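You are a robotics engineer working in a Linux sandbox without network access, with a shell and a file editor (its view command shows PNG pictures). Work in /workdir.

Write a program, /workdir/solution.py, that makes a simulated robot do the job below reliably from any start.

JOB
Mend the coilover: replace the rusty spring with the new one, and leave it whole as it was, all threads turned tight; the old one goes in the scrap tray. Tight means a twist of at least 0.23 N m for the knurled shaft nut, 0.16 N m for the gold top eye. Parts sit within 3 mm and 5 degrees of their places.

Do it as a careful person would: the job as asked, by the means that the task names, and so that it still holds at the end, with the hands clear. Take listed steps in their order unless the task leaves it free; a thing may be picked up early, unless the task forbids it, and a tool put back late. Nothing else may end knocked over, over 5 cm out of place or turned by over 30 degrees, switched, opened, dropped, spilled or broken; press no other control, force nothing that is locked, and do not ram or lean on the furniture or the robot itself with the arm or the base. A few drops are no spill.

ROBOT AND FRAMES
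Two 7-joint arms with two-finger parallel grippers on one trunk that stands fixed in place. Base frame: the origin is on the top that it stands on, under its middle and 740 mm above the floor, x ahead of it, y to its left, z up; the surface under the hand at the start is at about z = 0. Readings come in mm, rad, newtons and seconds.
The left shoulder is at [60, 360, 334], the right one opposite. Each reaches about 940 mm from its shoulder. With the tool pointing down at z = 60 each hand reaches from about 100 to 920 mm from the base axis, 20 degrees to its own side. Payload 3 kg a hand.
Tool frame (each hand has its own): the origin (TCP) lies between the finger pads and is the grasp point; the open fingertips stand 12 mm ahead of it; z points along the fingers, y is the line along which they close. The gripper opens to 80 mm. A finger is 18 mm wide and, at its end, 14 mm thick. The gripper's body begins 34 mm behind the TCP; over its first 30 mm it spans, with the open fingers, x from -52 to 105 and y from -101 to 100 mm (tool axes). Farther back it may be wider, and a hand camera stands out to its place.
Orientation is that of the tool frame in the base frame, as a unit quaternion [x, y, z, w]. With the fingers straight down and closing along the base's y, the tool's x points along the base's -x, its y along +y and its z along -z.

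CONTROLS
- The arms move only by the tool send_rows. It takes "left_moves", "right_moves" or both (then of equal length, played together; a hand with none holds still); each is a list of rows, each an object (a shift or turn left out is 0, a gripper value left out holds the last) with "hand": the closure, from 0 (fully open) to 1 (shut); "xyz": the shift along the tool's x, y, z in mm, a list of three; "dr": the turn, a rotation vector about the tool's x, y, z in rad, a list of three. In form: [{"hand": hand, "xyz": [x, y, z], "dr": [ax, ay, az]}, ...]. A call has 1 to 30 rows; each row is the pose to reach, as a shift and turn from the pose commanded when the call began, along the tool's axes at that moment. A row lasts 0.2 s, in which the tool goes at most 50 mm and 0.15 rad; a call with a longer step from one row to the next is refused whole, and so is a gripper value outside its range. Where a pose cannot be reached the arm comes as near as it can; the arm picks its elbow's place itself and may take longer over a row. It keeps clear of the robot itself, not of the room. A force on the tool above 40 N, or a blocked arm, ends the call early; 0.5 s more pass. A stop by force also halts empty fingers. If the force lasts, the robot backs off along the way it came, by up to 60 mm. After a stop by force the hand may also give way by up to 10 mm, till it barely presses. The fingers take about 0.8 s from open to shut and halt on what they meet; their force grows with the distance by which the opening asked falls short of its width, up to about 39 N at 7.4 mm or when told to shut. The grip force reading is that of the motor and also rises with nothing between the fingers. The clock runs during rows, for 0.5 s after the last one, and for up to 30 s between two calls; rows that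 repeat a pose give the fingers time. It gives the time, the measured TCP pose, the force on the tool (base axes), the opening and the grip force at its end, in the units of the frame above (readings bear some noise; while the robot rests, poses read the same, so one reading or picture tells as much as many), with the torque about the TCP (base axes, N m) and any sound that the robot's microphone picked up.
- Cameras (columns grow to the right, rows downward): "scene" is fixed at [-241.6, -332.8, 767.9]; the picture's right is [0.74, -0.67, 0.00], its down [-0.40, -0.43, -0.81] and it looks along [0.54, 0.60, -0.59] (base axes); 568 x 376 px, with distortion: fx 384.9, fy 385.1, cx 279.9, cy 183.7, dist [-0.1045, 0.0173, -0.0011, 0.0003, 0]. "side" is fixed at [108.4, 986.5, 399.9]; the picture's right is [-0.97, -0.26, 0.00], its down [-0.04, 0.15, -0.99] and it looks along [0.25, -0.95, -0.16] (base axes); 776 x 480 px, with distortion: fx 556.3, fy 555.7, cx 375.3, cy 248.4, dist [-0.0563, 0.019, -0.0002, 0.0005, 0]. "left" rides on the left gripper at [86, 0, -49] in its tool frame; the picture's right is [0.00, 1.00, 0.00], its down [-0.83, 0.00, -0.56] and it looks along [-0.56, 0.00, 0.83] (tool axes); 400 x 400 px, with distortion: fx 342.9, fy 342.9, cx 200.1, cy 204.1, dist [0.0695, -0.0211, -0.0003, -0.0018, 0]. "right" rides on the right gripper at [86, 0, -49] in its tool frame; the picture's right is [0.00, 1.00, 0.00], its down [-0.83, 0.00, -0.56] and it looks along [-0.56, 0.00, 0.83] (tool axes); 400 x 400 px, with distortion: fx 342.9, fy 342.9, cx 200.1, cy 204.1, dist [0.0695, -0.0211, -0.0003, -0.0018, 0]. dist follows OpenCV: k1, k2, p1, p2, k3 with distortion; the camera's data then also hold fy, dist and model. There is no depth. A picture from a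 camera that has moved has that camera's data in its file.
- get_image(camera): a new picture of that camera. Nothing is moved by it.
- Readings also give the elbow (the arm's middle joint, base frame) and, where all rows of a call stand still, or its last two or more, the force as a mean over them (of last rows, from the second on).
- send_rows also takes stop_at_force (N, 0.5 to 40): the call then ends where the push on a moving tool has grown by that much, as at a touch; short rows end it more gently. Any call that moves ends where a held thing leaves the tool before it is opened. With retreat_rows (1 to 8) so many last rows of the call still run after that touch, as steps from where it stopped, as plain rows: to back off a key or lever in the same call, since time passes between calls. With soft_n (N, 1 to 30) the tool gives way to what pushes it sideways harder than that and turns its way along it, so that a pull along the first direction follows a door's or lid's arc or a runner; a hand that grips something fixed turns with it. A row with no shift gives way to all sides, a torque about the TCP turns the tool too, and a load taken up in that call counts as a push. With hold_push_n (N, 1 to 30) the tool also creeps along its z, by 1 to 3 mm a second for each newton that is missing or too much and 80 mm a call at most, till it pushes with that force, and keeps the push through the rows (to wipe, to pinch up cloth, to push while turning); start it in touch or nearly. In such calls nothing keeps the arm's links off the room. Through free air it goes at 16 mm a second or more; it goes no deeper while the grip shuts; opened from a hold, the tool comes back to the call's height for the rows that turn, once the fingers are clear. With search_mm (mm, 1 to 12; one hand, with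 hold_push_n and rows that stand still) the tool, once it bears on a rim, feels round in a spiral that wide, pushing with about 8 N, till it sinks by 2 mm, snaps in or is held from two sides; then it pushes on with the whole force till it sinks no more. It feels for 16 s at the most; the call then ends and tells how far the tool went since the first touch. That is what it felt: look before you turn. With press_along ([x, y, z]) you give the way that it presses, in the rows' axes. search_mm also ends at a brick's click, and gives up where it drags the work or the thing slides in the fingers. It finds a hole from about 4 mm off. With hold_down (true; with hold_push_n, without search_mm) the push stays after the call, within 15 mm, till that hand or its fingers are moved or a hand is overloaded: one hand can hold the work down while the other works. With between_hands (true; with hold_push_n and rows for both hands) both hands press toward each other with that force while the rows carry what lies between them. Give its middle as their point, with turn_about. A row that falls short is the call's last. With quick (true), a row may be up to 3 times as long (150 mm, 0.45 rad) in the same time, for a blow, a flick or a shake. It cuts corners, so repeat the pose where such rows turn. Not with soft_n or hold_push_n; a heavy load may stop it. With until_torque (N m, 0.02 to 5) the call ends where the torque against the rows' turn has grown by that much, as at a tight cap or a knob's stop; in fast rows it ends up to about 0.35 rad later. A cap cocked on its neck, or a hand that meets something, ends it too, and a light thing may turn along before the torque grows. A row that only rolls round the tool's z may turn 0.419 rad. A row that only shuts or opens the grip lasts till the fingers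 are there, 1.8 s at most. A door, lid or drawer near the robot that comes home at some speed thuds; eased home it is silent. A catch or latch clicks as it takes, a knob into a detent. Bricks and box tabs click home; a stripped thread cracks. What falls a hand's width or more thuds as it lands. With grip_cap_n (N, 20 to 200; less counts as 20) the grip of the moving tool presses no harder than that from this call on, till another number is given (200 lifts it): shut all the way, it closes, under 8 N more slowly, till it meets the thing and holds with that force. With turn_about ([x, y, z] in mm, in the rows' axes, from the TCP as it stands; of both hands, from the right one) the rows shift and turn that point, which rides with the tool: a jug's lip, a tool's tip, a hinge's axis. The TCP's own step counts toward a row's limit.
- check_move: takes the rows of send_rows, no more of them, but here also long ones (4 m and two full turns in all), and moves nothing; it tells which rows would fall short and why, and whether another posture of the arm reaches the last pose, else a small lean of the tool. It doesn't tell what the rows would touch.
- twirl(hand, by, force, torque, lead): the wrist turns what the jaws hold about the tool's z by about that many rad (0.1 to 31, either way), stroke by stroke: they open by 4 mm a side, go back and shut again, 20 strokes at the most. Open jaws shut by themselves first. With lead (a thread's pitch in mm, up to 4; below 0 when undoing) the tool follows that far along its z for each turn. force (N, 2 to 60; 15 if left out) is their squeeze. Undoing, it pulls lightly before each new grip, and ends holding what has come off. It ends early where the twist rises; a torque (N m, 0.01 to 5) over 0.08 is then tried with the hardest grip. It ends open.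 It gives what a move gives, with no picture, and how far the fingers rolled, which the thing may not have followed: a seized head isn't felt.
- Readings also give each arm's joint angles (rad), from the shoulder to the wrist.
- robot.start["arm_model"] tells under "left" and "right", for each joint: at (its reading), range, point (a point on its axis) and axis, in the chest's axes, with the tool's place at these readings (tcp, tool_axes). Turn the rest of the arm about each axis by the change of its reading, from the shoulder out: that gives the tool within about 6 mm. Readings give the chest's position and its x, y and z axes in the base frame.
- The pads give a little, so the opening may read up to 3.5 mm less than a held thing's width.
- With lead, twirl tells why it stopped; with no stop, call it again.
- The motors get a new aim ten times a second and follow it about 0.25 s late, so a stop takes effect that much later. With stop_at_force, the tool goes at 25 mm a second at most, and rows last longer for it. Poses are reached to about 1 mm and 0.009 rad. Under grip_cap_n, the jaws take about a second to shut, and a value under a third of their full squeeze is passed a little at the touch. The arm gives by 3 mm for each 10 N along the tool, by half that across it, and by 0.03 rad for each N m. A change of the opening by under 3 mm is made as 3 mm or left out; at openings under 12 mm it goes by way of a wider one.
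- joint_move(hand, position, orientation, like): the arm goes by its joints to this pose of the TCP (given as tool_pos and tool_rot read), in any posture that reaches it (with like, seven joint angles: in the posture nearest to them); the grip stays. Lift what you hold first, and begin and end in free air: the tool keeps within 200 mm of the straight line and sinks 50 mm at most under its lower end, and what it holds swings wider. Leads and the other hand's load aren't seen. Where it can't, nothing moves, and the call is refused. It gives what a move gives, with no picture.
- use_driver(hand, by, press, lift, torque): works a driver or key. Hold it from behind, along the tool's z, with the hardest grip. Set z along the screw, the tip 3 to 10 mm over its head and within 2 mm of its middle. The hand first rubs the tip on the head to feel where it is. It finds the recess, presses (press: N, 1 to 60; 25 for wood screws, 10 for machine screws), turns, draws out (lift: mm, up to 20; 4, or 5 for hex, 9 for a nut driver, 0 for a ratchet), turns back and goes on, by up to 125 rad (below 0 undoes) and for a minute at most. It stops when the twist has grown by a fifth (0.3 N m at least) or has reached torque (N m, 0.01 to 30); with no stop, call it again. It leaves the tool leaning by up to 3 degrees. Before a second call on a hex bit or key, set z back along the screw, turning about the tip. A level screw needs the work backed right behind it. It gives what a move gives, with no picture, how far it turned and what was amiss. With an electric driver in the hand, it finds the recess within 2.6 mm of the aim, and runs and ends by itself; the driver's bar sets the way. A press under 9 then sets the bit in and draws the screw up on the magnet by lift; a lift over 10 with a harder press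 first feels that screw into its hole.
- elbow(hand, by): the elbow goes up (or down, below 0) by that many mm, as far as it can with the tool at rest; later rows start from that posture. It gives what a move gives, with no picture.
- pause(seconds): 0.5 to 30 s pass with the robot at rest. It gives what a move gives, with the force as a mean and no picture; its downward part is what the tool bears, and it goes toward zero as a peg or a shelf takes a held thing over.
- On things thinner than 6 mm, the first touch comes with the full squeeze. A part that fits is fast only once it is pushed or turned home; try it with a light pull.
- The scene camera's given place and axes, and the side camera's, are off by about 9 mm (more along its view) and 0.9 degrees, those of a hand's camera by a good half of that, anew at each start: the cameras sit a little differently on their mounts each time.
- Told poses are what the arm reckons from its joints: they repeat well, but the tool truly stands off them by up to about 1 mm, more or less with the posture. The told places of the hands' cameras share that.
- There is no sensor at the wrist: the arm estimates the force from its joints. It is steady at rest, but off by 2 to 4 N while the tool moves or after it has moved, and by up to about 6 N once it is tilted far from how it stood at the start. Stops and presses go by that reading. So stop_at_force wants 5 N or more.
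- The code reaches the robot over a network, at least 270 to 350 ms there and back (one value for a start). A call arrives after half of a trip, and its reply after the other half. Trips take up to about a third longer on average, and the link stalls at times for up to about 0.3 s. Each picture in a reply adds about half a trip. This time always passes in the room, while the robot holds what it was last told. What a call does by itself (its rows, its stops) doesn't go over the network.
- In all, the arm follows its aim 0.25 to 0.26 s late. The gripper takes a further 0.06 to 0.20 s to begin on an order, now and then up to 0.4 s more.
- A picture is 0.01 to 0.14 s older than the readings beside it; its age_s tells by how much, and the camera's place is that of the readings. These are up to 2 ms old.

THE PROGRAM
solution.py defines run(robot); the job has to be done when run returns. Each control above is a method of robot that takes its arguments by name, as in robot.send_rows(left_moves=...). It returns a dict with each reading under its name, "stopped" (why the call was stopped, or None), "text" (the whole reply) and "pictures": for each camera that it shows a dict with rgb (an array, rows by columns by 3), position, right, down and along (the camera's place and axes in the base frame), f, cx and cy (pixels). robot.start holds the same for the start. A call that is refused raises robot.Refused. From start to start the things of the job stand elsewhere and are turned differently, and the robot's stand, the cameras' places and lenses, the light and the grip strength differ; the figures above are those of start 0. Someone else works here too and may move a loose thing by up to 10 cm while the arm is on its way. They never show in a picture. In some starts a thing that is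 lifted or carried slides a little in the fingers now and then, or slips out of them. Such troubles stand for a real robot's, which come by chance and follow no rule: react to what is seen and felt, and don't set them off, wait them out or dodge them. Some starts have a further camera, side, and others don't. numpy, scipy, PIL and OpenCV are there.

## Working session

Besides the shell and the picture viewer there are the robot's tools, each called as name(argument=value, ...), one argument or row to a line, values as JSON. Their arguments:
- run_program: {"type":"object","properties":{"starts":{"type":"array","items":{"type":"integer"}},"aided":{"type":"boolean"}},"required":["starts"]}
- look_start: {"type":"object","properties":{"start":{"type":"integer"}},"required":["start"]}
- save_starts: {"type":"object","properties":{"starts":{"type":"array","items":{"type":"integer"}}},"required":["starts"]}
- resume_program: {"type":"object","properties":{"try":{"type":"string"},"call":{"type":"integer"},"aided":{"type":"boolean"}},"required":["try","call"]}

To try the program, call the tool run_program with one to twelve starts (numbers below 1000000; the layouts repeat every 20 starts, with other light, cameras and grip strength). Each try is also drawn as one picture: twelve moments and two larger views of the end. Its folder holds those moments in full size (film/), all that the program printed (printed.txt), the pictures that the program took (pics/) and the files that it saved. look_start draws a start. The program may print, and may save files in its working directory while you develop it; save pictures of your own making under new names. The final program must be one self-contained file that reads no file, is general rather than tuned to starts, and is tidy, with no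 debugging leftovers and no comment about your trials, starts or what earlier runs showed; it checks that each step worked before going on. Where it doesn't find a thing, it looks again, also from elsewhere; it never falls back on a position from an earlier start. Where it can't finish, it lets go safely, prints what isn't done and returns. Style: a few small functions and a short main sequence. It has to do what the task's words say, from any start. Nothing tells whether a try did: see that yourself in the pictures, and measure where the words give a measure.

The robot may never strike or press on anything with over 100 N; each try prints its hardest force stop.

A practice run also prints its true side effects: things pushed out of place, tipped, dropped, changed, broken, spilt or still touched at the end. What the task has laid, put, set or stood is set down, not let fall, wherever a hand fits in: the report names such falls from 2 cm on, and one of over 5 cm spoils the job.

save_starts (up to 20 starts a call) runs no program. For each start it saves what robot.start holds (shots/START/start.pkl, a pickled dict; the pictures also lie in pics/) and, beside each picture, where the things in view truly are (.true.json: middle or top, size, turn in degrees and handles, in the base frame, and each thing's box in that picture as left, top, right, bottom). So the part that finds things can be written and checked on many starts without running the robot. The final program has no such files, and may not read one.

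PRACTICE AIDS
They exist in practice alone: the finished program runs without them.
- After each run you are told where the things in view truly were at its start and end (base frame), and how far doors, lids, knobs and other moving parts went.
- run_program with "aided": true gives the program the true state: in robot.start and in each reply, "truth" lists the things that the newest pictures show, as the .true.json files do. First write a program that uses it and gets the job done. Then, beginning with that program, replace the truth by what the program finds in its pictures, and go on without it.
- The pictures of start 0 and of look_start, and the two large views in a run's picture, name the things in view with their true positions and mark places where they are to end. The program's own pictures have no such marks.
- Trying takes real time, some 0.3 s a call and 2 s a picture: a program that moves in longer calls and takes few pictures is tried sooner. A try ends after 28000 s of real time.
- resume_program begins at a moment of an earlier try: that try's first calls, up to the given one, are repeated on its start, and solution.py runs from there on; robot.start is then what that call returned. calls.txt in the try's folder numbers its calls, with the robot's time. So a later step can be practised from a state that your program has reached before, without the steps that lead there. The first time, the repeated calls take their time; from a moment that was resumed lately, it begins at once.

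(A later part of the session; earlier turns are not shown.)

```bash
cd /workdir && cat src/c_arm.py src/d_bench.py
```

```text
class Arm:
    """One arm: its readings, its moves and a model of its joints."""

    def __init__(self, robot, side):
        self.robot, self.side, self.reply = robot, side, robot.start
        self.model = {key: np.array(value) for key, value in robot.start['arm_model'][side].items()}
        self.model['range'][3, 0] = 0.6  # the elbow stays well bent
        self.chest, self.mirror = np.array(robot.start['chest position']), self.model['axis'][0, 2]
        self.camera_error, self.fixtures = np.zeros(6), [wall_at(620)]
        self.state, self.solved, self.shunned = None, {}, []

    def read(self, name):
        return np.array(self.reply[f'{self.side}_{name}'], float)

    pos = property(lambda self: self.read('tool_pos'))
    rot = property(lambda self: Rotation.from_quat(self.read('tool_rot')).as_matrix())
    joints = property(lambda self: self.read('joint angles'))
    width = property(lambda self: float(self.read('width')))
    holding = property(lambda self: self.width > 6 and self.read('gripper_force') > 10)

    def view(self):
        return View(self.robot.get_image(camera=self.side)['pictures'][self.side], self.camera_error)

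    def send(self, rows, **options):
        """Plays the rows; tells whether they were stopped early."""
        self.reply = self.robot.send_rows(**{f'{self.side}_moves': rows}, **options)
        if 'left the tool' in (self.reply['stopped'] or ''):
            raise Retry('it slipped out of the fingers')
        return bool(self.reply['stopped'])

    def fail(self, pos, rot, why='the arm did not get there'):
        """Notes a pose that is not to be tried again, and that the posture needs setting afresh."""
        self.state = None
        self.shunned.append((pos, rot))
        raise Retry(why)

    def rows_to(self, pos, rot, step=35):
        """Rows along the straight way to a pose."""
        shift, turn = self.rot.T @ (pos - self.pos), Rotation.from_matrix(self.rot.T @ rot).as_rotvec()
        count = int(max(np.linalg.norm(shift) / step, np.linalg.norm(turn) / 0.13)) + 1
        return [dict(xyz=list(shift * k / count), dr=list(turn * k / count)) for k in range(1, count + 1)]

    def move(self, pos, rot=None, step=35, touch=None):
        """Goes straight to a pose, or until it touches something with that force."""
        rot = self.rot if rot is None else rot
        for _ in range(4):
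            rows = self.rows_to(pos, rot, step)
            stopped = self.send(rows[:30], **({'stop_at_force': touch} if touch else {}))
            if stopped or len(rows) <= 30:
                break
        if not (touch and stopped) and (np.linalg.norm(pos - self.pos) > 6 or angle_between(rot, self.rot) > 5):
            self.fail(pos, rot)

    def lower(self, height, slack):
        """Goes down gently, to just under that height or to a touch; tells whether it came within the slack."""
        for _ in range(2):
            self.move(np.r_[self.pos[:2], height - 2], step=4, touch=6)
            if self.pos[2] < height + slack:
                return True
        return False

    def rise(self, height):
        if self.pos[2] < height - 2:
            self.move(np.r_[self.pos[:2], height])

    def reach(self, pos, rot, over=0, height=TRAVEL_HEIGHT):
        """Goes up to that height, across and down to so far over the pose; for a wide turn, by the joints."""
        turn, end = angle_between(self.rot, rot), pos + over * UP
        postures = self.postures(pos, rot) or self.postures(end, rot)
        if (self.state != 'working' or (turn > 45 and self.rot[:, 2] @ rot[:, 2] < 0.99)
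                or (postures and abs(postures[0] - self.joints).max() > 1.9)):
            self.swing(np.r_[pos[:2], max(end[2], SWING_HEIGHT)], rot, (postures or self.fail(pos, rot))[0])
        else:
            if turn > 10 or apart(pos, self.pos) > 65:
                self.rise(height)
            self.move(np.r_[pos[:2], max(end[2], self.pos[2])], rot)
        if self.pos[2] > end[2] + 2:
            self.move(end, rot)

    def swing(self, pos, rot, joints):
        """Goes up and back from the wall as far as it can, and on by the joints, if need be close to the robot."""
        x, y, z = *self.pos[:2], max(self.pos[2], SWING_HEIGHT)
        for clear in np.array([(x, y, z), (min(x, 440), y, z)]):
            if np.linalg.norm(clear - self.pos) > 15:
                if self.send(self.rows_to(clear, self.rot)) or self.pos[2] < 120:
                    self.fail(pos, rot)
        drawn_in, goal = (*self.skeleton(DRAWN_IN_POSTURE)[:2], DRAWN_IN_POSTURE), (pos, rot, joints)
        if not (self.joint_move(*goal) or (self.joint_move(*drawn_in) and self.joint_move(*goal))):
            self.fail(pos, rot)
        self.state = 'working'

    def sweeps_clear(self, start, end):
        """Whether the arm keeps off the fixtures on its way from one posture to the other."""
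        gaps = [clearance(self.balls(*self.skeleton(joints)[:2], 80, joints), self.fixtures)
                for joints in np.linspace(start, end, 15)]
        return min(gaps) > min(12, gaps[0], gaps[-1]) - 4

    def joint_move(self, pos, rot, joints):
        if not self.sweeps_clear(self.joints, joints):
            return False
        try:
            self.reply = self.robot.joint_move(hand=self.side, position=list(pos), like=list(joints),
                                               orientation=list(Rotation.from_matrix(rot).as_quat()))
        except self.robot.Refused:
            return False
        return not self.reply['stopped']

    def rest(self):
        """Folds the arm away, with the shoulder's narrow side to the table."""
        if self.state != 'resting':
            self.swing(*self.skeleton(REST_POSTURE)[:2], REST_POSTURE)
        self.state = 'resting'

    def roll(self, angle, pitch=0, **options):
        """Turns about the tool's z, following a thread of that pitch; tells whether it was stopped early."""
        steps = np.linspace(0, angle, int(abs(angle) / 0.35) + 2)[1:]
        return self.send([dict(dr=[0, 0, a], xyz=[0, 0, a * pitch / (2 * np.pi)]) for a in steps], **options)

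    def open(self, width=80):
        self.send([dict(hand=1 - width / 80)])

    def close(self):
        self.send([dict(hand=1)])

    def skeleton(self, joints):
        """Tool position and axes, and a point on each joint's axis with its direction."""
        axes = self.model['axis'] / np.linalg.norm(self.model['axis'], axis=1, keepdims=True)
        turns = Rotation.from_rotvec(axes * (joints - self.model['at'])[:, None]).as_matrix()
        rot, shift, points, directions = np.eye(3), self.chest, [], []
        for point, axis, turn in zip(self.model['point'], axes, turns):
            points.append(rot @ point + shift)
            directions.append(rot @ axis)
            rot, shift = rot @ turn, shift + rot @ (point - turn @ point)
        return rot @ self.model['tcp'] + shift, rot @ self.model['tool_axes'].T, np.array(points), np.array(directions)

    def solve(self, pos, rot, joints):
        """Joint angles for a pose, near the given ones and off the joints' limits, or None."""
        limits = (self.model['range'] + [0.08, -0.08]).T
        for _ in range(40):
            tcp, axes, points, directions = self.skeleton(joints)
            error = np.r_[(pos - tcp) / 300, Rotation.from_matrix(rot @ axes.T).as_rotvec()]
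            if np.linalg.norm(error) < 0.003:
                return joints
            jacobian = np.vstack([np.cross(directions, tcp - points).T / 300, directions.T])
            change = jacobian.T @ np.linalg.solve(jacobian @ jacobian.T + 1e-3 * np.eye(6), error)
            joints = np.clip(joints + change * min(1, 0.4 / abs(change).max()), *limits)
        return None

    def postures(self, pos, rot):
        key = tuple(np.round(np.r_[pos, 100 * rot.ravel()]))
        if key not in self.solved:
            self.solved[key] = self.work_out_postures(pos, rot)
        return self.solved[key]

    def work_out_postures(self, pos, rot):
        """Joint angles, elbow up, for the hand high above a pose and come down to it, or None."""
        bearing = self.mirror * np.radians(heading_of(pos - self.chest - self.model['point'][0]))
        last = (bearing - self.mirror * np.arctan2(-rot[0, 1], rot[1, 1]) + 1.25 * np.pi) % (2 * np.pi) - 1.25 * np.pi
        seeds = [[bearing, 0.3, 0, 2.1, 0, 0.75, last]]
        if tilt_of(-rot[:, 2]) > 45:
            seeds.insert(0, SIDE_POSTURES[int(rot[2, 0] < 0)])
        for seed in seeds:
            way = [np.array(seed)]
            for height in (SWING_HEIGHT, TIGHTEST_HEIGHT, 0):
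                way.append(None if way[-1] is None else self.solve(np.r_[pos[:2], max(pos[2], height)], rot, way[-1]))
            if way[-1] is not None and abs(np.array(way)[:, 2]).max() < 0.9:
                return way[1], way[-1]
        return None

    def balls(self, pos, rot, opening, joints=None):
        """Balls (x, y, z, radius) that fill the hand and, given the joint angles, the forearm."""
        fingers = [(0, side * (opening / 2 + out), z, radius) for side in (-1, 1)
                   for out, z, radius in ((7, 3, 9), (12, -12, 10), (20, -26, 12))]
        body = [(x, y, z, 20) for x in (-32, 12) for y in range(-81, 82, 27) for z in (-54, -80)]
        camera, wrist = [(55, 0, -58, 22), (83, 0, -58, 22)], [(0, 0, -130, 48), (0, 0, -190, 52)]
        balls = np.array(fingers + body + camera + wrist, float)
        balls[:, :3] = balls[:, :3] @ rot.T + pos
        if joints is None:
            return balls
        _, _, points, directions = self.skeleton(joints)
        fork = points[5] + 85 * self.mirror * directions[5]  # the forearm holds the wrist from one side
        return np.vstack([balls, (*fork, 52), np.c_[np.linspace(points[5], points[3], 6), np.full(6, 72)]])

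    def has_room(self, pos, rot, opening, posts, gap):
        """Whether the arm reaches the pose, and comes down to it with that gap to the posts."""
        if (pos[2] < lowest(rot, CORNERS) - 0.1 or clearance(self.balls(pos, rot, opening), posts) < gap
                or any(apart(pos, at) < 60 and angle_between(rot, axes) < 25 for at, axes in self.shunned)):
            return False
        postures = self.postures(pos, rot)
        return bool(postures) and clearance(self.balls(pos, rot, opening, postures[1]), posts) >= gap


def good_grips(part, pose):
    """Grips that leave the part level: the tool axes, and the tool's tilt for setting it down."""
    if level(pose):
        across_flats = [frame(heading_of(pose.rot[:, 0]) + turn) for turn in (0, 180)]
        return [(rot, 0) for rot in (across_flats if part is EYE else frames(0))]
    heading, tilt = heading_of(pose.rot[:, 2]), tilt_of(pose.rot[:, 2])
    tip = tilt - 180 if tilt > 135 else tilt
    grips = [(frame(heading + turn, lean), lean + way * share * tip) for share in (1, 0.9, 0.8)
             for lean in (0, 20, -15, 35, -25, -30, 50, 60) for turn, way in ((0, 1), (180, -1))]
    return [grip for grip in grips if grip[1] < 85]


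def any_grips(part, pose):
    """Grips that move the part as it lies."""
    heading = heading_of(pose.rot[:, 0 if level(pose) else 2]) if part is EYE or not level(pose) else 270
    turns = sorted(range(-180, 180, 15), key=lambda turn: (turn % 90 > 0, abs(turn)))
    grips = [(frame(heading + turn, tilt), tilt) for tilt in (0, 20, 35, 50, 60) for turn in turns]
    return [grip for grip in grips if width_of(part, pose, grip[0]) < opening_for(part) - 6]


def can_set_down(part, pose, rot, tilt):
    """Whether the hand, with that grip and at that tilt, stays off the table until the part is on it."""
    put_rot = frame(0, tilt)
    return put_point(part, pose, Carry(None, rot, 0 * UP, put_rot))[0][2] + LEEWAY >= lowest(put_rot, CORNERS)


def turning_grips():
    """Grips for a disc that is upside down on the damper: set down past its edge, it tips right way up."""
    return [(frame(yaw, tilt), tilt + 122) for tilt in (-62, -70) for yaw in (265, 250, 280, 235, 295, 220, 205)]


class Bench:
    """What stands where on the table, and where there is room."""

    def __init__(self, right, left, axis, tray, leaflet, wall):
        self.right, self.left = right, left
        self.axis, self.wall, self.side_error = axis, wall, np.zeros(3)
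        self.furnish(tray, leaflet)
        self.tower = self.tower_side = self.damper_side = self.side_room = None
        self.poses = {part: set_down(part, self.damper_spot(part), attitude(270))
                      for part in (EYE, NUT, PERCH, WASHER, SEAT, MAIN, COUPLER, RUSTY)}

    def furnish(self, tray, leaflet):
        """Notes where the tray and the leaflet stand, and with that the tall things, as posts."""
        board = [(*place(leaflet, [u, v, 0])[:2], 14, min(265, 2 * u))
                 for u in (10, 30, 50, 70, 90, 115, 145, 180) for v in np.linspace(-205, 205, 21)]
        wall = wall_at(self.wall - 8 if self.wall else max(board)[0] + 8)
        self.tray, self.leaflet = tray, leaflet
        self.right.fixtures = self.left.fixtures = board + [wall, (*self.axis[:2], 6, SHAFT_TOP)]

    def damper_spot(self, part):
        """Where the part's foot goes on the damper; from the side, things are seen a little off their places."""
        return self.axis + self.side_error * (part in TOWER) + part.level * UP

    def tower_spot(self, part):
        below, height = TOWER[part]
        return np.r_[(self.poses[below].middle if below else self.tower)[:2], height]

    def on_damper(self, pose):
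        return apart(pose.middle, self.axis) < 12 and pose.middle[2] > 50

    def on_tower(self, part, pose):
        shift = pose.middle - set_down(part, self.tower_spot(part), pose.rot).middle
        return upright(pose) and apart(shift, (0, 0)) < 12 and abs(shift[2]) < 5

    def stacked(self, part, pose):
        """Whether the part is at or over one of its own places in a stack."""
        spots = [self.damper_spot(part)] + ([self.tower_spot(part)] if part in TOWER else [])
        return any(apart(pose.middle, spot) < 20 and pose.middle[2] > spot[2] for spot in spots)

    def in_tray(self, part, pose):
        reach = [extent(part, pose.rot, axis) for axis in self.tray.rot.T]
        return (abs((pose.middle - self.tray.middle) @ self.tray.rot) + reach < (73, 58, 62)).all()

    def supports(self, without):
        """What a part may rest on, as posts: the damper's plate and its bolts, the tray's floor and the other parts."""
        posts = [(*(self.axis[:2] + (dx, dy)), 25, 8) for dx in (-22, 22) for dy in (-38, 0, 38)]
        posts += [(*(self.axis[:2] + (dx, dy)), 8, 14) for dx in (-33, 33) for dy in (-48, 48)]
        posts += [(*place(self.tray, [u, v, 0])[:2], 35, 4) for u in (-40, 0, 40) for v in (-24, 24)]
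        return posts + [(*pose.middle[:2], np.hypot(part.radius, 0 if level(pose) else part.height / 2),
                         pose.middle[2] + extent(part, pose.rot, UP))
                        for part, pose in self.poses.items() if part is not without]

    def surface(self, part, grid):
        """The grid's points at the height of what the part would rest on there."""
        x, y, radius, height = np.array(self.supports(part)).T
        return np.c_[grid[:, :2], ((np.hypot(grid[:, :1] - x, grid[:, 1:2] - y) < radius) * height).max(axis=1)]

    def posts(self, without=None, floor=0):
        """Everything in the way above that floor, as posts."""
        x, y, _ = self.axis
        robot = [(0, 0, 42, 900), (60, 360, 98, 450), (60, -360, 98, 450)]
        damper = [(x, y, 16, 130), (x, y, 30, 50)] + [(x, y - dy, 15, 42) for dy in (40, 55, 72)]
        rim = [(*place(self.tray, [u, v, 0])[:2], 6, 28)
               for u in np.linspace(-67, 67, 12) for v in np.linspace(-52, 52, 10) if abs(u) > 66 or abs(v) > 51]
        posts = np.array(robot + damper + rim + self.right.fixtures + self.supports(without))
        return posts[posts[:, 3] > floor + 4.5 * (floor > 2)]

    def spots(self, *places):
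        """Spots of the table in front of the robot, the nearest to the damper and those places first."""
        spots = lattice((360, -40, 0), (200, 340, 0), 20)
        return sorted(spots, key=lambda spot: sum(apart(spot, place) for place in (self.axis, *places)))

    def side_poses(self, spot, rot):
        """The lowest poses in which the right hand takes a ring on that spot from the side, and looks at it."""
        return [(point(MAIN, set_down(MAIN, spot, np.eye(3)), rot), rot) for point in (grasp_point, look_point)]

    def open_side(self, spot, posts, gaps):
        """The first tool axes for side work on the spot that leave one of these gaps, or None."""
        return next((rot for gap, rot in product(gaps, SIDES)
                     if all(self.right.has_room(*pose, 80, posts, gap) for pose in self.side_poses(spot, rot))), None)

    def room_taken(self, spot, rot):
        """The balls of the right arm at side work on the spot."""
        return np.vstack([self.right.balls(pos, rot, 80, self.right.postures(pos, rot)[1])
                          for pos, _ in self.side_poses(spot, rot)])

    def plan_tower(self):
        """Picks the side to work from at the damper, and a spot for the tower that is open from a side and above."""
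        posts = self.posts(NEW)
        around = [post for post in posts if apart(post, self.axis) > 75]
        self.damper_side = self.open_side(self.axis, around, (12, 4, -6, -18))
        if self.damper_side is None:
            raise GiveUp('the springs cannot be reached from the side')
        at_damper = self.room_taken(self.axis, self.damper_side)
        for gap, spare, spot in product((20, 12, 4), (125, 0), self.spots()):
            if (apart(spot, self.poses[NEW].middle) >= spare and apart(spot, self.tray.middle) > 105 + gap
                    and clearance([(*spot[:2], 0, 60)], posts) > 0
                    and clearance(at_damper, [(*spot[:2], 28, 115)]) > gap
                    and any(self.right.has_room(spot + 95 * UP, rot, 80, posts, gap) for rot in frames(0))):
                self.tower, self.tower_side = spot, self.open_side(spot, posts, [gap])
                if self.tower_side is not None:
                    self.side_room = np.vstack([at_damper, self.room_taken(spot, self.tower_side)])
                    return
        raise GiveUp('there is no room to stand the main spring')

    def is_free(self, part, spot, posts, gap):
        """Whether the part can wait on that spot of the table without being in the way."""
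        reach = max(part.radius, part.height / 2)
        if clearance([(*spot[:2], 0, reach + 15)], posts) <= gap:
            return False
        return part is MAIN or (apart(spot, self.tower) > reach + 55 + gap
                                and clearance(self.side_room, [(*spot[:2], reach, part.height)]) > min(gap, 15))

    def at_hand(self, part, pose, posts, gap):
        """Whether the right arm has a good grip for the part there."""
        return any(self.right.has_room(grasp_point(part, pose, rot), rot, opening_for(part), posts, gap)
                   for rot, tilt in good_grips(part, pose) if can_set_down(part, pose, rot, tilt))

    def viewpoints(self, part, pose, goal):
        """Poses of the right hand from which its camera sees the part, the nearest first."""
        if part in TOWER and (self.on_damper(pose) or (goal != 'tray' and self.on_tower(part, pose))):
            rot = self.damper_side if self.on_damper(pose) else self.tower_side
            return [(look_point(part, pose, rot) + rise * UP, rot) for rise in (0, 70)]
        if self.on_damper(pose):
            return [(look_point(part, pose, rot), rot) for rot in (frame(180), frame(360))]
        posts = self.posts(part)
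        backs = (70, 220, 0) if part is MAIN else (0, 90, 220)
        ways = [(look_point(part, pose, rot) - back * rot @ SIGHT, rot)
                for back, rot in chain(product(backs, frames(0, 20, 35)), product((220, 400), frames(-20)))]
        return ((pos, rot) for pos, rot in ways
                if in_sight(pos + rot @ CAMERA, pose.middle, posts) and self.right.has_room(pos, rot, 80, posts, ROOMY))

    def grips(self, part, pose, arm, gap):
        """Ways for the arm to take the part with that gap, the best first: tool axes and tilt for setting it down."""
        if self.on_damper(pose) and not upside_down(pose):
            return [(TOP, 0)]
        posts = self.posts(part, pose.middle[2] - extent(part, pose.rot, -UP))
        grips = turning_grips() if self.on_damper(pose) else good_grips(part, pose)
        if gap < ROOMY and not self.on_damper(pose):
            grips += any_grips(part, pose)
        return ((rot, tilt) for rot, tilt in grips
                if arm.has_room(grasp_point(part, pose, rot), rot, opening_for(part), posts, gap))

    def fits(self, part, pose, carry, posts, gap):
        """Whether the hand has room at the end of the carry."""
        pos, _ = put_point(part, pose, carry)
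        return carry.arm.has_room(pos + LEEWAY * UP, carry.put_rot, opening_for(part), posts, gap)

    def carry_on(self, part, pose, goal, arm, rot, tilt):
        """A carry with that grip to the part's goal, or to the tower on the way there, or None."""
        if goal == 'table' or not level(pose) or self.on_damper(pose) or arm is self.left:
            return None
        if part not in TOWER:
            square = any(np.allclose(rot, good) for good, _ in good_grips(part, pose))
            spot = self.damper_spot(part) + STEP * (part is SEAT and upside_down(pose)) * UP
            return Carry(arm, rot, spot, TOP) if square else None
        spot = self.tray.middle + 4 * UP if goal == 'tray' else self.tower_spot(part) - self.side_error
        posts, carries = self.posts(part, spot[2]), [Carry(arm, rot, spot, put_rot) for put_rot in frames(tilt)]
        fitting = (carry for gap in (ROOMY, 7, 3) for carry in carries if self.fits(part, pose, carry, posts, gap))
        return next(fitting, None)

    def carry_aside(self, part, pose, goal, arm, rot, tilt):
        """A carry with that grip to a free spot where the right arm can take the part again, or None."""
        if not can_set_down(part, pose, rot, tilt):
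            return None
        posts, choice = self.posts(part), frames(tilt)
        spots = [self.tower] * (part is MAIN) + self.spots(pose.middle)
        spots = [spot for spot in spots if arm is self.right or spot[1] > -200]
        for gap in (20, 12, 4):
            for spot in (spot for spot in spots if self.is_free(part, spot, posts, gap)):
                for carry in (Carry(arm, rot, spot, put_rot) for put_rot in choice):
                    settled = set_down(part, spot, levelled(part, put_point(part, pose, carry)[1].rot, 60))
                    if self.fits(part, pose, carry, posts, gap) and self.at_hand(part, settled, posts, max(gap, 10)):
                        return carry
        return None

    def plan(self, part, pose, goal, gaps=(ROOMY, 7, 1)):
        """The next carry with one of these gaps: towards the part's goal, or else to a better place; or None."""
        if part in TOWER and self.on_damper(pose):
            return Carry(self.right, self.damper_side, self.tower_spot(part), self.tower_side)
        if part in TOWER and goal == 'damper' and self.on_tower(part, pose):
            return Carry(self.right, self.tower_side, self.damper_spot(part), self.damper_side)
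        ways = [(arm, gap) for arm, gap in product((self.right, self.left), gaps) if arm is self.right or gap < ROOMY]
        carries = (route(part, pose, goal, arm, *grip) for route in (self.carry_on, self.carry_aside)
                   for arm, gap in ways for grip in self.grips(part, pose, arm, gap))
        return next(filter(None, carries), None)

    def drag(self, part, pose):
        """Arm, pose and shift for a fingertip on the part's top to draw it to where there is more room; or None."""
        posts, top = self.posts(part), pose.middle + extent(part, pose.rot, UP) * UP
        shift = max((50 * attitude(heading)[:, 0] for heading in range(0, 360, 15)),
                    key=lambda shift: sum(clearance([(*(top + k * shift)[:2], 0, 0)], posts) for k in (0.3, 0.6, 1)))
        for gap, arm, rot in product((ROOMY, 3), (self.right, self.left), frames(0, 20, 35, 50, -35, 60)):
            pos = top - rot @ FINGERTIPS[np.argmin(FINGERTIPS @ rot[2])]
            if all(arm.has_room(at, rot, 0, posts, gap) for at in (pos, pos + shift)):
                return arm, pos, rot, shift
        return None

    def neighbours(self, part):
        """The loose parts round that one, the topmost first."""
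        near = [other for other, pose in self.poses.items() if other is not part and not self.on_damper(pose)
                and not self.in_tray(other, pose) and apart(pose.middle, self.poses[part].middle) < 130]
        return sorted(near, key=lambda other: -self.poses[other].middle[2])
```

```bash
cd /workdir && cat src/e_job.py; cat dev/log.py dev/fling.py; cat dev/c.sh dev/sub.py
```

```text
class Thread:
    """The right hand's work on the nut or the eye, in half turns about the damper's axis."""

    def __init__(self, arm, bench, part):
        self.arm, self.bench, self.part = arm, bench, part

    def feel_axis(self):
        """Jaws that shut on a fixed part draw the hand to its middle, which corrects the axis as seen."""
        across = self.arm.rot[:, 1] * (1 - UP)
        self.bench.axis = self.bench.axis + 0.6 * across * (across @ (self.arm.pos - self.bench.axis))

    def regrip(self, yaw, undone):
        """Takes a new hold on the part, which is undone by that many rad."""
        arm, part = self.arm, self.part
        arm.open(opening_for(part) - 8)
        arm.roll(np.radians((heading_of(arm.rot[:, 0]) - 90) % 360 + 90 - yaw))
        lift = part.pitch * np.clip(undone / (2 * np.pi), 0, part.turns)
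        arm.move(self.bench.damper_spot(part) + (part.height / 2 + part.hold + lift) * UP, frame(yaw))
        arm.close()
        if not arm.holding:
            raise Retry('it has come off the shaft')

    def lifts(self):
        """Pulls lightly on what is held: whether it comes along."""
        before = self.arm.pos[2]
        self.arm.send([dict(xyz=[0, 0, -5])])
        if self.arm.pos[2] > before + 2.8:
            return True
        self.arm.send([dict(xyz=[0, 0, 5])])
        return False

    def undo(self):
        self.feel_axis()
        self.arm.roll(-np.pi / 2, self.part.pitch)
        for stroke in range(2 * self.part.turns + 10):
            if self.lifts():
                return
            self.regrip(180, (stroke + 0.5) * np.pi)
            self.feel_axis()
            self.arm.roll(-np.pi, self.part.pitch)
        raise GiveUp(f'the {self.part.name} does not come off')

    def start(self):
        self.arm.roll(np.pi / 2, self.part.pitch)
        if self.lifts():
            raise Retry('the thread did not catch')

    def run_down(self):
        """Turns the started part to just short of its seat."""
        undone = (self.part.turns - 0.25) * 2 * np.pi
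        while undone > 0.41:
            self.regrip(360, undone)
            angle = min(np.pi, undone - 0.4)
            if self.arm.roll(angle, self.part.pitch, until_torque=0.7):
                raise Retry('the thread binds before its end')
            undone -= angle

    def tighten(self, steps):
        """Turns on, by so many steps at most, until the part stands and pries the jaws open with twist to spare."""
        arm, widths, twists = self.arm, [], []
        for _ in range(steps):
            arm.roll(0.07)
            widths.append(arm.width)
            twists.append(arm.read('moment')[2])
            pried = widths[-1] - min(widths)
            if pried > self.part.pry and np.ptp(twists) > self.part.twist + 0.15:
                return
            if pried > 4:
                break
        raise Retry('it does not come tight')


class Job:
    """The steps of the repair."""

    def __init__(self, robot):
        self.right, self.left = Arm(robot, 'right'), Arm(robot, 'left')
        self.arm, self.bench = self.right, None
        self.tight, self.seen, self.setbacks = set(), set(), 0

    def use(self, arm):
        """Sends the other arm out of the way."""
        (self.left if arm is self.right else self.right).rest()
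        self.arm = arm

    def overviews(self):
        """Sets of pictures of the whole table from high above, each from other places."""
        for x, tilt in ((280, 22), (400, 8), (220, 22), (350, 15)):
            self.use(self.right)
            views = []
            for y in (-230, 0, 230):
                self.right.reach(np.array([x, y, 480.]), frame(180, tilt))
                views.append(self.right.view())
            yield views

    def sight(self, *searches):
        """The poses of things that stand on the table, from the first overview that shows them all."""
        for views in self.overviews():
            fits = [fit_fixture(views, *search) for search in searches]
            if min(map(score_of, fits)) > FAIR_FIT:
                return [fit.pose for fit in fits]
        raise GiveUp('the things of the job are not all in sight')

    def survey(self):
        """Finds damper, tray, leaflet, new spring and wall, and plans where to work."""
        plate, = self.sight(PLATE)
        axis = self.calibrate(plate.middle)
        tray, leaflet, spring = self.sight(TRAY, LEAFLET, SPARE)
        self.right.reach(np.array([400, -230, 480.]), frame(180))
        self.bench = Bench(self.right, self.left, axis, tray, leaflet, wall_in(self.right.view()))
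        self.bench.poses[NEW] = spring
        self.bench.plan_tower()

    def calibrate(self, axis):
        """Looks at the perch from all round: that gives the error of the camera's mount, and the damper's axis."""
        def misses(guess):
            for view in views:
                view.mount(guess[:6])
            errors = [view.local(np.r_[guess[6:], height]) - point for view, point in zip(views, seen)]
            across_sight = [error - 0.95 * point * (error @ point) / (point @ point)
                            for error, point in zip(errors, seen)]
            return np.r_[np.ravel(across_sight), guess[:3] / 15, guess[3:6] / 0.03]

        arm, views, shape, height = self.right, [], shape_of(PERCH), PERCH.level + PERCH.height / 2
        for yaw, x, y, z in ((180, 0, 45, 340), (180, 0, 0, 270), (360, 0, 0, 270), (360, 0, -45, 340),
                             (270, -25, -35, 285), (270, -25, 35, 285), (270, 20, 0, 270), (270, 0, 0, 270)):
            arm.reach(axis + z * UP - frame(yaw) @ [x, y, 0], frame(yaw))
            views.append(arm.view())
        for span in ((24, 24, 9), (3, 3, 3)):
            starts = [best_of([view], shape, lattice(axis + height * UP, span, 3), np.eye(3), 2) for view in views]
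            seen = [view.local(refine([view], shape, start.pose, (1.5, 1.5, 2), (0, 0, 0)).pose.middle)
                    for view, start in zip(views, starts)]
            best = least_squares(misses, np.r_[np.zeros(6), axis[:2]], loss='soft_l1', f_scale=0.4).x
            residue, axis = np.median(abs(misses(best))), np.r_[best[6:], 0]
        if residue > 1:
            raise GiveUp('the top of the coilover cannot be made out')
        arm.camera_error = best[:6]
        return axis

    def look(self, part, guess, goal):
        """Takes two close pictures, far apart, of where the part is guessed to be; after a setback from elsewhere."""
        ways = list(islice(self.bench.viewpoints(part, guess, goal), 20))
        if not ways:
            return None
        cameras = np.array([pos + rot @ CAMERA for pos, rot in ways])
        first = 7 * self.setbacks % len(ways)
        self.use(self.right)
        views = []
        for index in (first, np.linalg.norm(cameras - cameras[first], axis=1).argmax()):
            self.right.reach(*ways[index])
            views.append(self.right.view())
        fit = locate(views, part, guess, self.bench)
        least = SURE_FIT if part is MAIN else GOOD_FIT  # the damper has parts of the main spring's colour
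        return fit.pose if fit.score > least else None

    def guesses(self, part):
        """Where the part was last known to be, and then wherever something like it shows on the table."""
        yield self.bench.poses[part]
        self.seen.clear()
        with suppress(GiveUp):
            self.bench.furnish(*self.sight(TRAY, LEAFLET))  # the falling part may have knocked them
        tried = []
        for views in self.overviews():
            fits = resting_fits(views, part, self.bench, lattice(TABLE, ROLLING_SPAN, 6))
            fresh = [fit for fit in fits if all(apart(fit.pose.middle, spot) > 15 for spot in tried)]
            for fit in distinct(fresh, 3, 45):
                tried.append(fit.pose.middle)
                yield fit.pose

    def find(self, part, goal):
        for guess in self.guesses(part):
            for _ in range(3):
                pose = self.look(part, guess, goal)
                if not pose:
                    break
                if np.linalg.norm(pose.middle - guess.middle) < 15:
                    self.bench.poses[part] = pose
                    return pose
                guess = pose
        raise GiveUp(f'the {part.name} cannot be found')

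    def arrived(self, part, pose, goal):
        bench = self.bench
        if goal == 'damper':
            miss = pose.middle - set_down(part, bench.damper_spot(part), pose.rot).middle
            return upright(pose) and np.linalg.norm(miss) < 3.5 and (not part.pitch or part in self.tight)
        if goal == 'tower':
            return bench.on_tower(part, pose)
        if goal == 'table':
            return level(pose) and bench.is_free(part, pose.middle, bench.posts(part), -8)
        if apart(pose.middle, bench.tray.middle) < 70:
            bench.tray, = self.sight(TRAY)
        return bench.in_tray(part, pose)

    def bring(self, part, goal):
        """Gets the part to the 'damper', the 'tower', the 'tray' or the 'table', and sees it there."""
        below = TOWER[part][0] if part in TOWER and goal in ('tower', 'damper') else None
        for _ in range(30):
            try:
                pose = self.find(part, goal)
                if self.arrived(part, pose, goal):
                    self.setbacks = 0
                    return self.seen.add(part)
                if below and below not in self.seen and apart(pose.middle, self.bench.tower) > 40:
                    self.bring(below, 'tower')
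                elif not self.advance(part, pose, goal):
                    self.free(part)
            except Retry as trouble:
                print(f'{part.name}: {trouble}')
                self.seen.clear()
                self.setbacks += 1
                self.let_go()
        raise GiveUp(f'the {part.name} did not get to the {goal}')

    def advance(self, part, pose, goal, *gaps):
        """Makes the next carry towards the goal; tells whether there was one to make."""
        carry = self.bench.plan(part, pose, goal, *gaps)
        if carry:
            self.carry(part, pose, carry)
        return bool(carry)

    def set_aside(self, part, *gaps):
        return self.advance(part, self.find(part, 'table'), 'table', *gaps)

    def draw_out(self, part):
        """Rolls or drags the part a little way with the shut fingers; tells whether they could get to it."""
        drag = self.bench.drag(part, self.bench.poses[part])
        if drag:
            arm, pos, rot, shift = drag
            self.use(arm)
            arm.close()
            arm.reach(pos, rot, 70)
            arm.lower(pos[2] - 6, 15)
            arm.move(arm.pos + shift, step=20)
            arm.move(arm.pos + 70 * UP)
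            arm.open()
        return bool(drag)

    def free(self, part):
        """Gets out a part that is hemmed in: moves its neighbours, eases the fingers in beside it or draws it out."""
        self.seen.clear()
        if not (any(self.set_aside(other) and self.set_aside(part) for other in self.bench.neighbours(part))
                or self.set_aside(part, [-7]) or self.draw_out(part) or self.set_aside(part, [-14])):
            self.right.shunned, self.left.shunned = [], []
            raise Retry('there is no way to take it from where it lies')

    def carry(self, part, pose, carry):
        """Takes the part and sets it down; if that cannot be done, it goes back to where it was."""
        bench, arm = self.bench, carry.arm
        if bench.on_damper(pose) and part not in TOWER:
            pose = Pose(np.r_[bench.axis[:2], pose.middle[2]], pose.rot)
        elif bench.on_damper(pose) and part is COUPLER and not bench.side_error.any():
            bench.side_error = (pose.middle - bench.axis) * (1 - UP)
        self.use(arm)
        self.pick(part, pose, carry.rot)
        pos, end = put_point(part, pose, carry)
        threading = part.pitch and bench.on_damper(end) and not upside_down(end)
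        try:
            self.put(part, end, pos, carry.put_rot)
            if threading:
                Thread(arm, bench, part).start()
        except Retry:
            if arm.holding:
                self.put(part, pose, grasp_point(part, pose, carry.rot), carry.rot)
                if threading and part is NUT and self.setbacks % 2:  # of its like ends, one takes the thread
                    bench.poses[part] = Pose(pose.middle, pose.rot * [1, -1, -1])
            elif apart(arm.pos, end.middle) < apart(arm.pos, pose.middle):
                bench.poses[part] = end
            raise
        bench.poses[part] = set_down(part, carry.spot, levelled(part, end.rot, 60))
        if threading:
            Thread(arm, bench, part).run_down()
            Thread(arm, bench, part).tighten(10 + self.setbacks if part is EYE else 36)  # the eye has to end square
            self.tight.add(part)
        arm.open(opening_for(part))

    def pick(self, part, pose, rot):
        """Grips the part and lifts it clear, off its thread and the shaft if it is on the damper."""
        arm, grasp = self.arm, grasp_point(part, pose, rot)
        arm.open(opening_for(part))
        arm.reach(grasp, rot, max(70, SHAFT_TOP - grasp[2]) if self.setbacks else 70)
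        if not arm.lower(grasp[2] + 2, 0.5):
            arm.fail(grasp, rot, 'something is in the way of the fingers')
        arm.close()
        width = width_of(part, pose, rot)
        least = width if level(pose) and part is not EYE else min(width, 14)  # it may turn a narrower side to the jaws
        if not least - 5.5 < arm.width < width + 3.5:
            arm.fail(grasp, rot, 'the fingers did not get it squarely')
        self.tight.discard(part)
        if self.bench.on_damper(pose):
            if part.pitch and not upside_down(pose):
                Thread(arm, self.bench, part).undo()
            arm.move(np.r_[arm.pos[:2], grasp[2] + SHAFT_TOP + 16 + part.height / 2 - pose.middle[2]], step=6)
        elif part is MAIN and clearance([(*place(pose, [0, 0, -40]), 15)], arm.fixtures) < 0:  # under the leaflet
            arm.move(arm.pos + 45 * pose.rot[:, 2] + 4 * UP, step=6)

    def put(self, part, end, pos, rot):
        """Brings the held part down on its place, over the shaft if that is on the damper."""
        arm, mounting = self.arm, self.bench.on_damper(end)
        hang = pos[2] - end.middle[2] + extent(part, end.rot, -UP)
        height = max(TRAVEL_HEIGHT, SHAFT_TOP + 20 + hang)
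        arm.rise(height)
        arm.reach(pos, rot, SHAFT_TOP + 12 + hang - pos[2] if mounting else 30, height)
        if not arm.holding:
            raise Retry('it slipped out of the fingers')
        seated = max(pos[2] + mounting * part.pitch * part.turns, lowest(rot, CORNERS) + 1)
        if (not arm.lower(seated, 2.5) or part is NUT) and mounting and part.bore:
            arm.send([{}] * 3, hold_push_n=8, search_mm=5, press_along=list(arm.rot.T @ -UP))
            arm.lower(seated, 2.5)
        if arm.pos[2] > seated + 7:
            raise Retry('it does not go down to its place')

    def let_go(self):
        """Sets down whatever the hand still holds, and draws the hand up."""
        with suppress(Retry):
            if self.arm.holding:
                self.arm.lower(0, 0)
        self.arm.open()
        self.arm.send([dict(xyz=list(self.arm.rot.T @ (rise * UP))) for rise in (15, 30, 45, 60)])


def run(robot):
    job = Job(robot)
    try:
        job.survey()
        for part in (NEW, EYE, NUT, PERCH, WASHER, SEAT):
            job.bring(part, 'table')
        for part in (MAIN, COUPLER, RUSTY):
            job.bring(part, 'tower')
        job.bring(RUSTY, 'tray')
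        for part in (NEW, COUPLER, MAIN, SEAT, WASHER, PERCH, NUT, EYE):
            job.bring(part, 'damper')
        print('The coilover is mended.')
    except (GiveUp, robot.Refused) as reason:
        print(f'Not done: {reason}.')
    finally:
        job.let_go()

import json, os, sys, pickle, time, traceback
np.set_printoptions(precision=1, suppress=True, linewidth=200)
_out = sys.stdout; sys.stdout = open('log.txt', 'w', buffering=1)
TRUTH = {}; TAG = ['survey']; JOB = []
def dump(d):
    with open('looks.pkl', 'ab') as f: pickle.dump(d, f)
def _view(arm):
    r = arm.robot.get_image(camera=arm.side)
    T = {t['name']: t for t in r.get('truth', [])}; TRUTH.update(T)
    pic = dict(r['pictures'][arm.side]); pic['rgb'] = cv2.imencode('.png', pic['rgb'])[1]
    b = JOB[0].bench if JOB else None
    st = b and dict(axis=b.axis, side_error=b.side_error, tray=tuple(b.tray), leaflet=tuple(b.leaflet), tower=b.tower, tower_side=b.tower_side, damper_side=b.damper_side, side_room=b.side_room, poses={p.name: tuple(q) for p, q in b.poses.items()})
    dump(dict(tag=TAG[0], guess=TAG[1:], pic=pic, truth=T, pos=arm.pos, rot=arm.rot, side=arm.side, err=arm.camera_error, clock=arm.reply['clock'], bench=st))
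    return View(r['pictures'][arm.side], arm.camera_error)
Arm.view = _view
def desc(rot): return '%d/%d' % (round(np.degrees(np.arctan2(-rot[0, 1], rot[1, 1])) + 180) % 360, round(np.degrees(np.arctan2(rot[2, 0], -rot[2, 2]))))
def short(part): return part.name.split()[-1] if 'spring' != part.name.split()[-1] else part.name.split()[-2]
def _st(a): return 't%d %s%s %s w%.1f F%s' % (a.reply['clock'], a.side[0], desc(a.rot), a.pos, a.width, a.read('wrist_force'))
def _dev(a):
    q = a.postures(a.pos, a.rot)
    if not q: return 'noIK'
    P, Q = a.skeleton(a.read('joint angles'))[2], a.skeleton(q[1])[2]
    return 'dev %d %d' % (np.linalg.norm(P[5] - Q[5]), np.linalg.norm(P[3] - Q[3]))
def _tru(arm, part): return [(t['centre'], t['yaw'], t['tilt']) for t in arm.reply.get('truth', []) if t['name'] == part.name]
def _wrap(cls, name, show):
    f = getattr(cls, name)
    def g(self, *a, **k):
        try: r = f(self, *a, **k)
        except GiveUp as e:
            show(self, a, 'RAISED %s' % e); raise
        show(self, a, r); return r
    setattr(cls, name, g)
_init = Job.__init__
def init(self, robot): _init(self, robot); JOB.append(self)
Job.__init__ = init
_look = Job.look
def look(self, part, guess, goal):
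    TRUTH.pop(part.name, None); TAG[:] = ['look ' + part.name, tuple(guess)]
    try: return _look(self, part, guess, goal)
    finally: TAG[:] = ['search ' + part.name]
Job.look = look
_locate = locate
def locate(views, part, guess, bench):
    fit = _locate(views, part, guess, bench); t = TRUTH.get(part.name); p = fit.pose
    tilt = tilt_of(p.rot[:, 2]); tilt = min(tilt, 180 - tilt) if part is NUT else tilt; err = p.middle - t['centre'] if t else None
    tt = t and (t['tilt'] if part in (EYE, PERCH, SEAT) else min(t['tilt'], 180 - t['tilt']))
    bad = fit.score > GOOD_FIT and (t and (abs(err).max() > 3 or abs(tilt - tt) > 8)) or t and fit.score <= GOOD_FIT
    print('look', short(part), 't%d' % JOB[0].arm.reply['clock'], JOB[0].arm.side[0] + desc(JOB[0].arm.rot), '%.2f' % fit.score, p.middle, 'tilt %d' % tilt, 'err', err, t and 'tt %d' % t['tilt'],
          'dh %d' % ((heading_of(p.rot[:, 0]) - t['yaw'] + 90) % 180 - 90) if t and part is EYE else '', 'BAD' if bad else '')
    return fit
_wrap(Bench, 'plan', lambda b, a, r: print('  plan', short(a[0]), a[2], a[3:], r if r is None or isinstance(r, str) else f'{r.arm.side[0]}{desc(r.rot)} > {r.spot} {desc(r.put_rot)}'))
for _n in ('pick', 'put'):
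    _wrap(Job, _n, lambda j, a, r, n=_n: print('  ', n, r or '', _st(j.arm), _tru(j.arm, a[0]), _dev(j.arm)))
for _n in ('undo', 'start', 'run_down', 'tighten'):
    _wrap(Thread, _n, lambda j, a, r, n=_n: print('  ', n, r or '', _st(j.arm), 'M', round(j.arm.read('moment')[2], 2), _tru(j.arm, j.part), 'axis', j.bench.axis[:2]))
_send = Arm.send
def send(self, rows, **o):
    try: return _send(self, rows, **o)
    finally:
        st = self.reply['stopped']; snd = [l[:90] for l in self.reply['text'].split('\n') if 'sound' in l or 'heard' in l]
        if snd or (st and 'as much as was asked' not in st): print('      STOP t%d' % self.reply['clock'], self.pos, (st or '')[:110], snd)
Arm.send = send
_fail = Arm.fail
def fail(self, pos, rot, *why):
    if not why: print('      FAIL', pos, desc(rot), 'at', _st(self), self.read('joint angles'), str(sys.exc_info()[1])[:200])
    _fail(self, pos, rot, *why)
Arm.fail = fail
_roll = Arm.roll
def roll(self, angle, *a, **k):
    r = _roll(self, angle, *a, **k)
    if angle == 0.07: print('%s:%.1f:%.2f' % (desc(self.rot)[:-2], self.width, self.read('moment')[2]), end=' ')
    return r
Arm.roll = roll
_survey = Job.survey
def survey(self):
    _survey(self); b = self.bench; g = lambda n, k='centre': np.array(TRUTH.get(n, {}).get(k, [0, 0])[:2])
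    print('survey t%d' % self.arm.reply['clock'], b.axis[:2], 'err', b.axis[:2] - g('gold top eye'), 'tray', b.tray.middle[:2] - g('scrap tray'), 'new', b.poses[NEW].middle[:2] - g('new spring'), 'leaf', place(b.leaflet, [96, 0, 0])[:2] - g('leaflet'), 'wall %d' % (b.wall - b.axis[0]), 'side', desc(b.damper_side), 'tower', b.tower[:2], desc(b.tower_side), 'cam', self.right.camera_error[:3], np.degrees(self.right.camera_error[3:]))
Job.survey = survey
_run = run
def run(robot):
    try: _run(robot)
    except Exception:
        traceback.print_exc(file=sys.stdout); print('CRASH', traceback.format_exc()[-200:], file=_out)
    L = open('log.txt').read(); print('cpu %d' % time.process_time(), 'slips', L.count('left the tool'), 'BAD', L.count('BAD'), 'FAIL', L.count('FAIL'), L.strip().split('\n')[-1][:100], file=_out)
_jm = Arm.joint_move
def jm(self, pos, rot, joints):
    q0, t0 = self.joints, self.reply['clock']; way = np.array([self.skeleton(q)[0] for q in np.linspace(q0, joints, 15)]); u = way[-1] - way[0]; u = u / (np.linalg.norm(u) + 1e-6)
    clear = self.sweeps_clear(q0, joints); ok = _jm(self, pos, rot, joints)
    if clear: open('joint.txt', 'a').write('%s t%d ok%d sink %d dev %d span %.2f miss %.2f dt %.1f hold %d\n' % (self.side[0], t0, ok, min(way[0, 2], way[-1, 2]) - way[:, 2].min(), np.linalg.norm(np.cross(way - way[0], u), axis=1).max(), abs(q0 - joints).max(), abs(self.joints - joints).max(), self.reply['clock'] - t0, self.holding))
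    if not ok or self.reply['stopped']: print('      JOINT', self.side[0], 'clear', clear, pos, desc(rot), 'from', desc(self.rot), (self.reply['stopped'] or '')[:80])
    return ok
Arm.joint_move = jm
_wrap(Bench, 'drag', lambda b, a, r: print('  drag', short(a[0]), r and (r[0].side[0] + desc(r[2]), r[1], r[3])))
_wrap(Job, 'draw_out', lambda j, a, r: print('   drawn', r, _st(j.arm), _tru(j.arm, a[0])))
_wrap(Bench, 'furnish', lambda b, a, r: print('  furnish', [(p - TRUTH[n]['centre'][:2]) for p, n in ((b.tray.middle[:2], 'scrap tray'), (place(b.leaflet, [96, 0, 0])[:2], 'leaflet')) if n in TRUTH]))

_rng = []; ARMED = [False]
_put0 = Job.put
def put_drop(self, part, end, pos, rot):
    if not _rng: _rng.append(np.random.default_rng(int(abs(self.right.camera_error[0]) * 1e6)))
    r, arm = _rng[0], self.arm
    if ARMED[0] and part is MAIN:
        ARMED[0] = False; arm.rise(298 if r.random() < 0.6 or arm.pos[2] > 250 else r.uniform(170, 230))
        high = arm.pos[2] > 280; a = r.uniform(-30, 100) if r.random() < 0.6 else r.uniform(0, 360)
        step = attitude(a)[:, 0] * r.uniform(15, 45) * high + (0 if high else 30) * UP
        while high and not arm.has_room(arm.pos + 3 * step, arm.rot, 80, self.bench.posts(part), 15) and np.linalg.norm(step) > 3: step = step * 0.7
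        rows = [dict(xyz=list(arm.rot.T @ step * k), **({'hand': 0.1} if k > 1 else {})) for k in (1, 2, 3)]
        start = arm.pos; arm.reply = arm.robot.send_rows(**{arm.side + '_moves': rows}); arm.reply = arm.robot.pause(seconds=1.5)
        print('      INJECT', start, step, _tru(arm, part))
        raise Retry('it slipped out of the fingers')
    return _put0(self, part, end, pos, rot)
Job.put = put_drop
def _run(robot):
    job = Job(robot); job.survey(); n = 0
    try:
        for part in (NEW, EYE, NUT, PERCH, WASHER, SEAT): job.bring(part, 'table')
        while job.right.reply['clock'] < 2600:
            ARMED[0] = True; job.bring(MAIN, ('tower', 'damper')[n % 2]); n += 1; print('RECOVERED', n, 't%d' % job.right.reply['clock'])
        print('all', n, 'recovered')
    except GiveUp as e: print('recovered', n, 'then', e)
    job.let_go()
#!/bin/bash
grep -v "sank and\|^  File\|^    [a-z_~^]" | sed 's/ F\[[^]]*\]//; s/\.0,/,/g; s/\.0\]/]/g; s/  */ /g; s/\[ /[/g; s/ \]/]/g; s/stopped in row//; s/; the commanded pose is now[a-z ]*//' | cut -c1-${1:-190}
def sub(f, a, b, n=1):
    s = open(f).read(); assert s.count(a) >= 1, (f, a); open(f, 'w').write(s.replace(a, b) if n == 0 else s.replace(a, b, n))
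def between(f, a, b, new):
    s = open(f).read(); i = s.index(a); j = s.index(b, i) if b else len(s); open(f, 'w').write(s[:i] + new + s[j:])
A, B, C, D, J = ('/workdir/src/%s.py' % n for n in ('a_parts', 'b_view', 'c_arm', 'd_bench', 'e_job'))
```

```bash
cd /workdir && cp solution_v6.py solution.py && for s in 340 353; do echo "=== $s"; grep -n "STOP\|JOINT\|FAIL\|drag\|drawn\|INJECT\|RECOV" runs/048_start$s/log.txt | dev/c.sh 210 | tail -40; done
```

```text
=== 340
34: INJECT [316.3 164.3 298.6] [3. 16.5 0.] [([322, 195, 200], -64, 54)]
38: FAIL [381.9 137.6 198.5] 30/0 at t715 r30/1 [384.7 139.1 206.4] w80.0 [0.9 0.3 0.1 2. 0. 0.8 -2.7] None
44: STOP t797 [384.6 217.9 251.6]  5 (right hand): the force on the tool passed its limit at 62 N (the readings are from after the []
45: FAIL [384. 217.6 219.4] 270/20 at t797 r271/20 [384.6 217.9 251.6] w80.0 [1.1 0.7 -0. 1.3 -0.1 1.5 -0.5] None
56: STOP t999 [374.3 242.6 252.1]  5 (right hand): the force on the tool passed its limit at 49 N (the readings are from after the []
57: FAIL [374.3 241.7 213.1] 135/0 at t999 r135/0 [374.3 242.6 252.1] w80.0 [1.1 0.5 0. 1.6 0. 1.1 1.9] None
64: STOP t1094 [374.6 205. 227.6]  5 (right hand): the force on the tool passed its limit at 41 N (the readings are from after the []
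65: FAIL [374.5 204.5 190.8] 225/20 at t1094 r225/20 [374.6 205. 227.6] w80.0 [1.1 0.6 -0. 1.4 0.1 1.5 0.2] None
75: STOP t1254 [307.4 171.7 223.2]  5 (right hand): the force on the tool passed its limit at 94 N (the readings are from after the []
76: FAIL [304.8 167.2 193.6] 315/35 at t1254 r315/35 [307.4 171.7 223.2] w80.0 [1.3 0.4 -0. 1.8 -0.5 1.3 -0.8] None
80: FAIL [314.1 233.6 227.1] 150/0 at t1312 r150/0 [313.3 235.5 237.] w79.9 [1.2 0.4 -0. 1.8 0. 1. 1.7] None
91: STOP t1486 [320.8 270.2 240.8]  5 (right hand): the force on the tool passed its limit at 64 N (the readings are from after the []
92: FAIL [321.1 269.8 190.8] 210/20 at t1486 r210/20 [320.8 270.2 240.8] w79.9 [1.1 0.7 0. 1.2 0.2 1.5 0.6] None
109:RECOVERED 1 t1699
113: INJECT [460.3 -45. 195.9] [0. 0. 30.] [([462, -39, 40], -71, 0)]
120:RECOVERED 2 t1767
124: INJECT [316.9 166.2 297.5] [5.5 19.4 0.] [([437, 192, 26], -176, 90)]
133:RECOVERED 3 t1915
137: INJECT [462.3 -42.1 297.8] [0.6 35.5 0.] [([464, 42, 40], -104, 180)]
149:RECOVERED 4 t2051
153: INJECT [317.4 164. 297.8] [-6.7 41.1 0.] [([298, 790, 40], 45, 0)]
=== 353
307: drag main None
308: drawn False t2866 r0/-20 [362.3 233. 365.9] w79.9 [([18, 232, 26], -86, 90)]
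312: JOINT r clear True [-280.6 61.6 365.9] 210/-20 from 345/-20 
315: FAIL [-12.9 230.2 33.1] 5/60 at t2927 l5/60 [-13.9 230.5 131.] w73.4 [2.3 -0.1 0.3 2.9 -0.4 1.3 -0.2] None
320: JOINT r clear True [364.3 233.9 365.9] 0/-20 from 210/-20 
323: drag main None
324: drawn False t2960 r0/-20 [364.1 234.3 365.9] w79.9 [([18, 232, 26], -86, 90)]
325: JOINT r clear True [-279.1 60.8 365.9] 210/-20 from 0/-20 
326: JOINT r clear True [363.9 233.1 365.9] 0/-20 from 210/-20 
330: JOINT r clear True [-152.6 -65.3 365.9] 240/-20 from 0/-20 
331: JOINT r clear True [364.2 233.1 365.9] 0/-20 from 240/-20 
334: FAIL [-12.5 229. 33.1] 6/60 at t3028 l6/60 [-12.8 229.1 131.4] w73.4 [2.3 -0.1 0.3 2.9 -0.4 1.3 -0.2] None
337: JOINT r clear True [-279. 60.2 365.9] 210/-20 from 0/-20 
340: JOINT r clear True [364. 233.2 365.9] 0/-20 from 210/-20 
341: JOINT r clear True [-279. 60.9 365.9] 210/-20 from 0/-20 
344: drag main None
345: drawn False t3081 r210/-20 [-278.7 60.4 365.5] w79.9 [([18, 232, 26], -86, 90)]
346: JOINT r clear True [363.9 233. 365.9] 0/-20 from 210/-20 
347: JOINT r clear True [-279. 60.7 365.9] 210/-20 from 0/-20 
351: JOINT r clear True [263. -10.5 365.9] 315/-20 from 210/-20 
352: JOINT r clear True [-279. 60.8 365.9] 210/-20 from 315/-20 
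355: FAIL [-12.2 231.1 33.1] 6/60 at t3153 l6/60 [-12.9 230.4 131.1] w73.4 [2.2 -0.1 0.3 2.9 -0.4 1.3 -0.1] None
358: JOINT r clear True [-278.7 62. 365.9] 210/-20 from 330/-20 
361: JOINT r clear True [218.6 234.4 360.] 0/-20 from 210/-20 
362: JOINT r clear True [-278.5 62.1 365.9] 210/-20 from 0/-20 
365: drag main None
366: drawn False t3209 r210/-20 [-278.9 61.7 366.] w79.9 [([18, 232, 26], -86, 90)]
367: JOINT r clear True [219.8 233.8 360.] 0/-20 from 210/-20 
368: JOINT r clear True [399.2 -360.1 454.4] 180/0 from 210/-20 
369: FAIL [219.8 233.8 360.] 0/-20 at t3209 r210/-20 [-278.9 61.7 366.] w79.9 [2.3 0. 0. 2. -0.4 1.3 2.] None
371: JOINT r clear True [353.8 144.7 365.9] 345/-20 from 210/-20 
372: JOINT r clear True [-277.4 61.6 365.9] 210/-20 from 345/-20 
375: JOINT r clear True [363.9 233.7 365.9] 0/-20 from 210/-20 
378: drag main None
379: drawn False t3251 r0/-20 [363.3 233.9 365.4] w79.9 [([18, 232, 26], -86, 90)]
380: JOINT r clear True [-278.9 60.9 365.9] 210/-20 from 345/-20 
384: JOINT r clear True [363.6 233.3 365.9] 0/-20 from 210/-20 
385: JOINT r clear True [-279.4 61. 365.9] 210/-20 from 0/-20 
386: JOINT r clear True [-279.4 61. 365.9] 210/-20 from 180/0 
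387: FAIL [-279.4 61. 365.9] 210/-20 at t3288 r180/0 [399.1 -360.6 454.9] w79.9 [-0. -0.7 0. 2.4 0. 1.4 -0.] None
```

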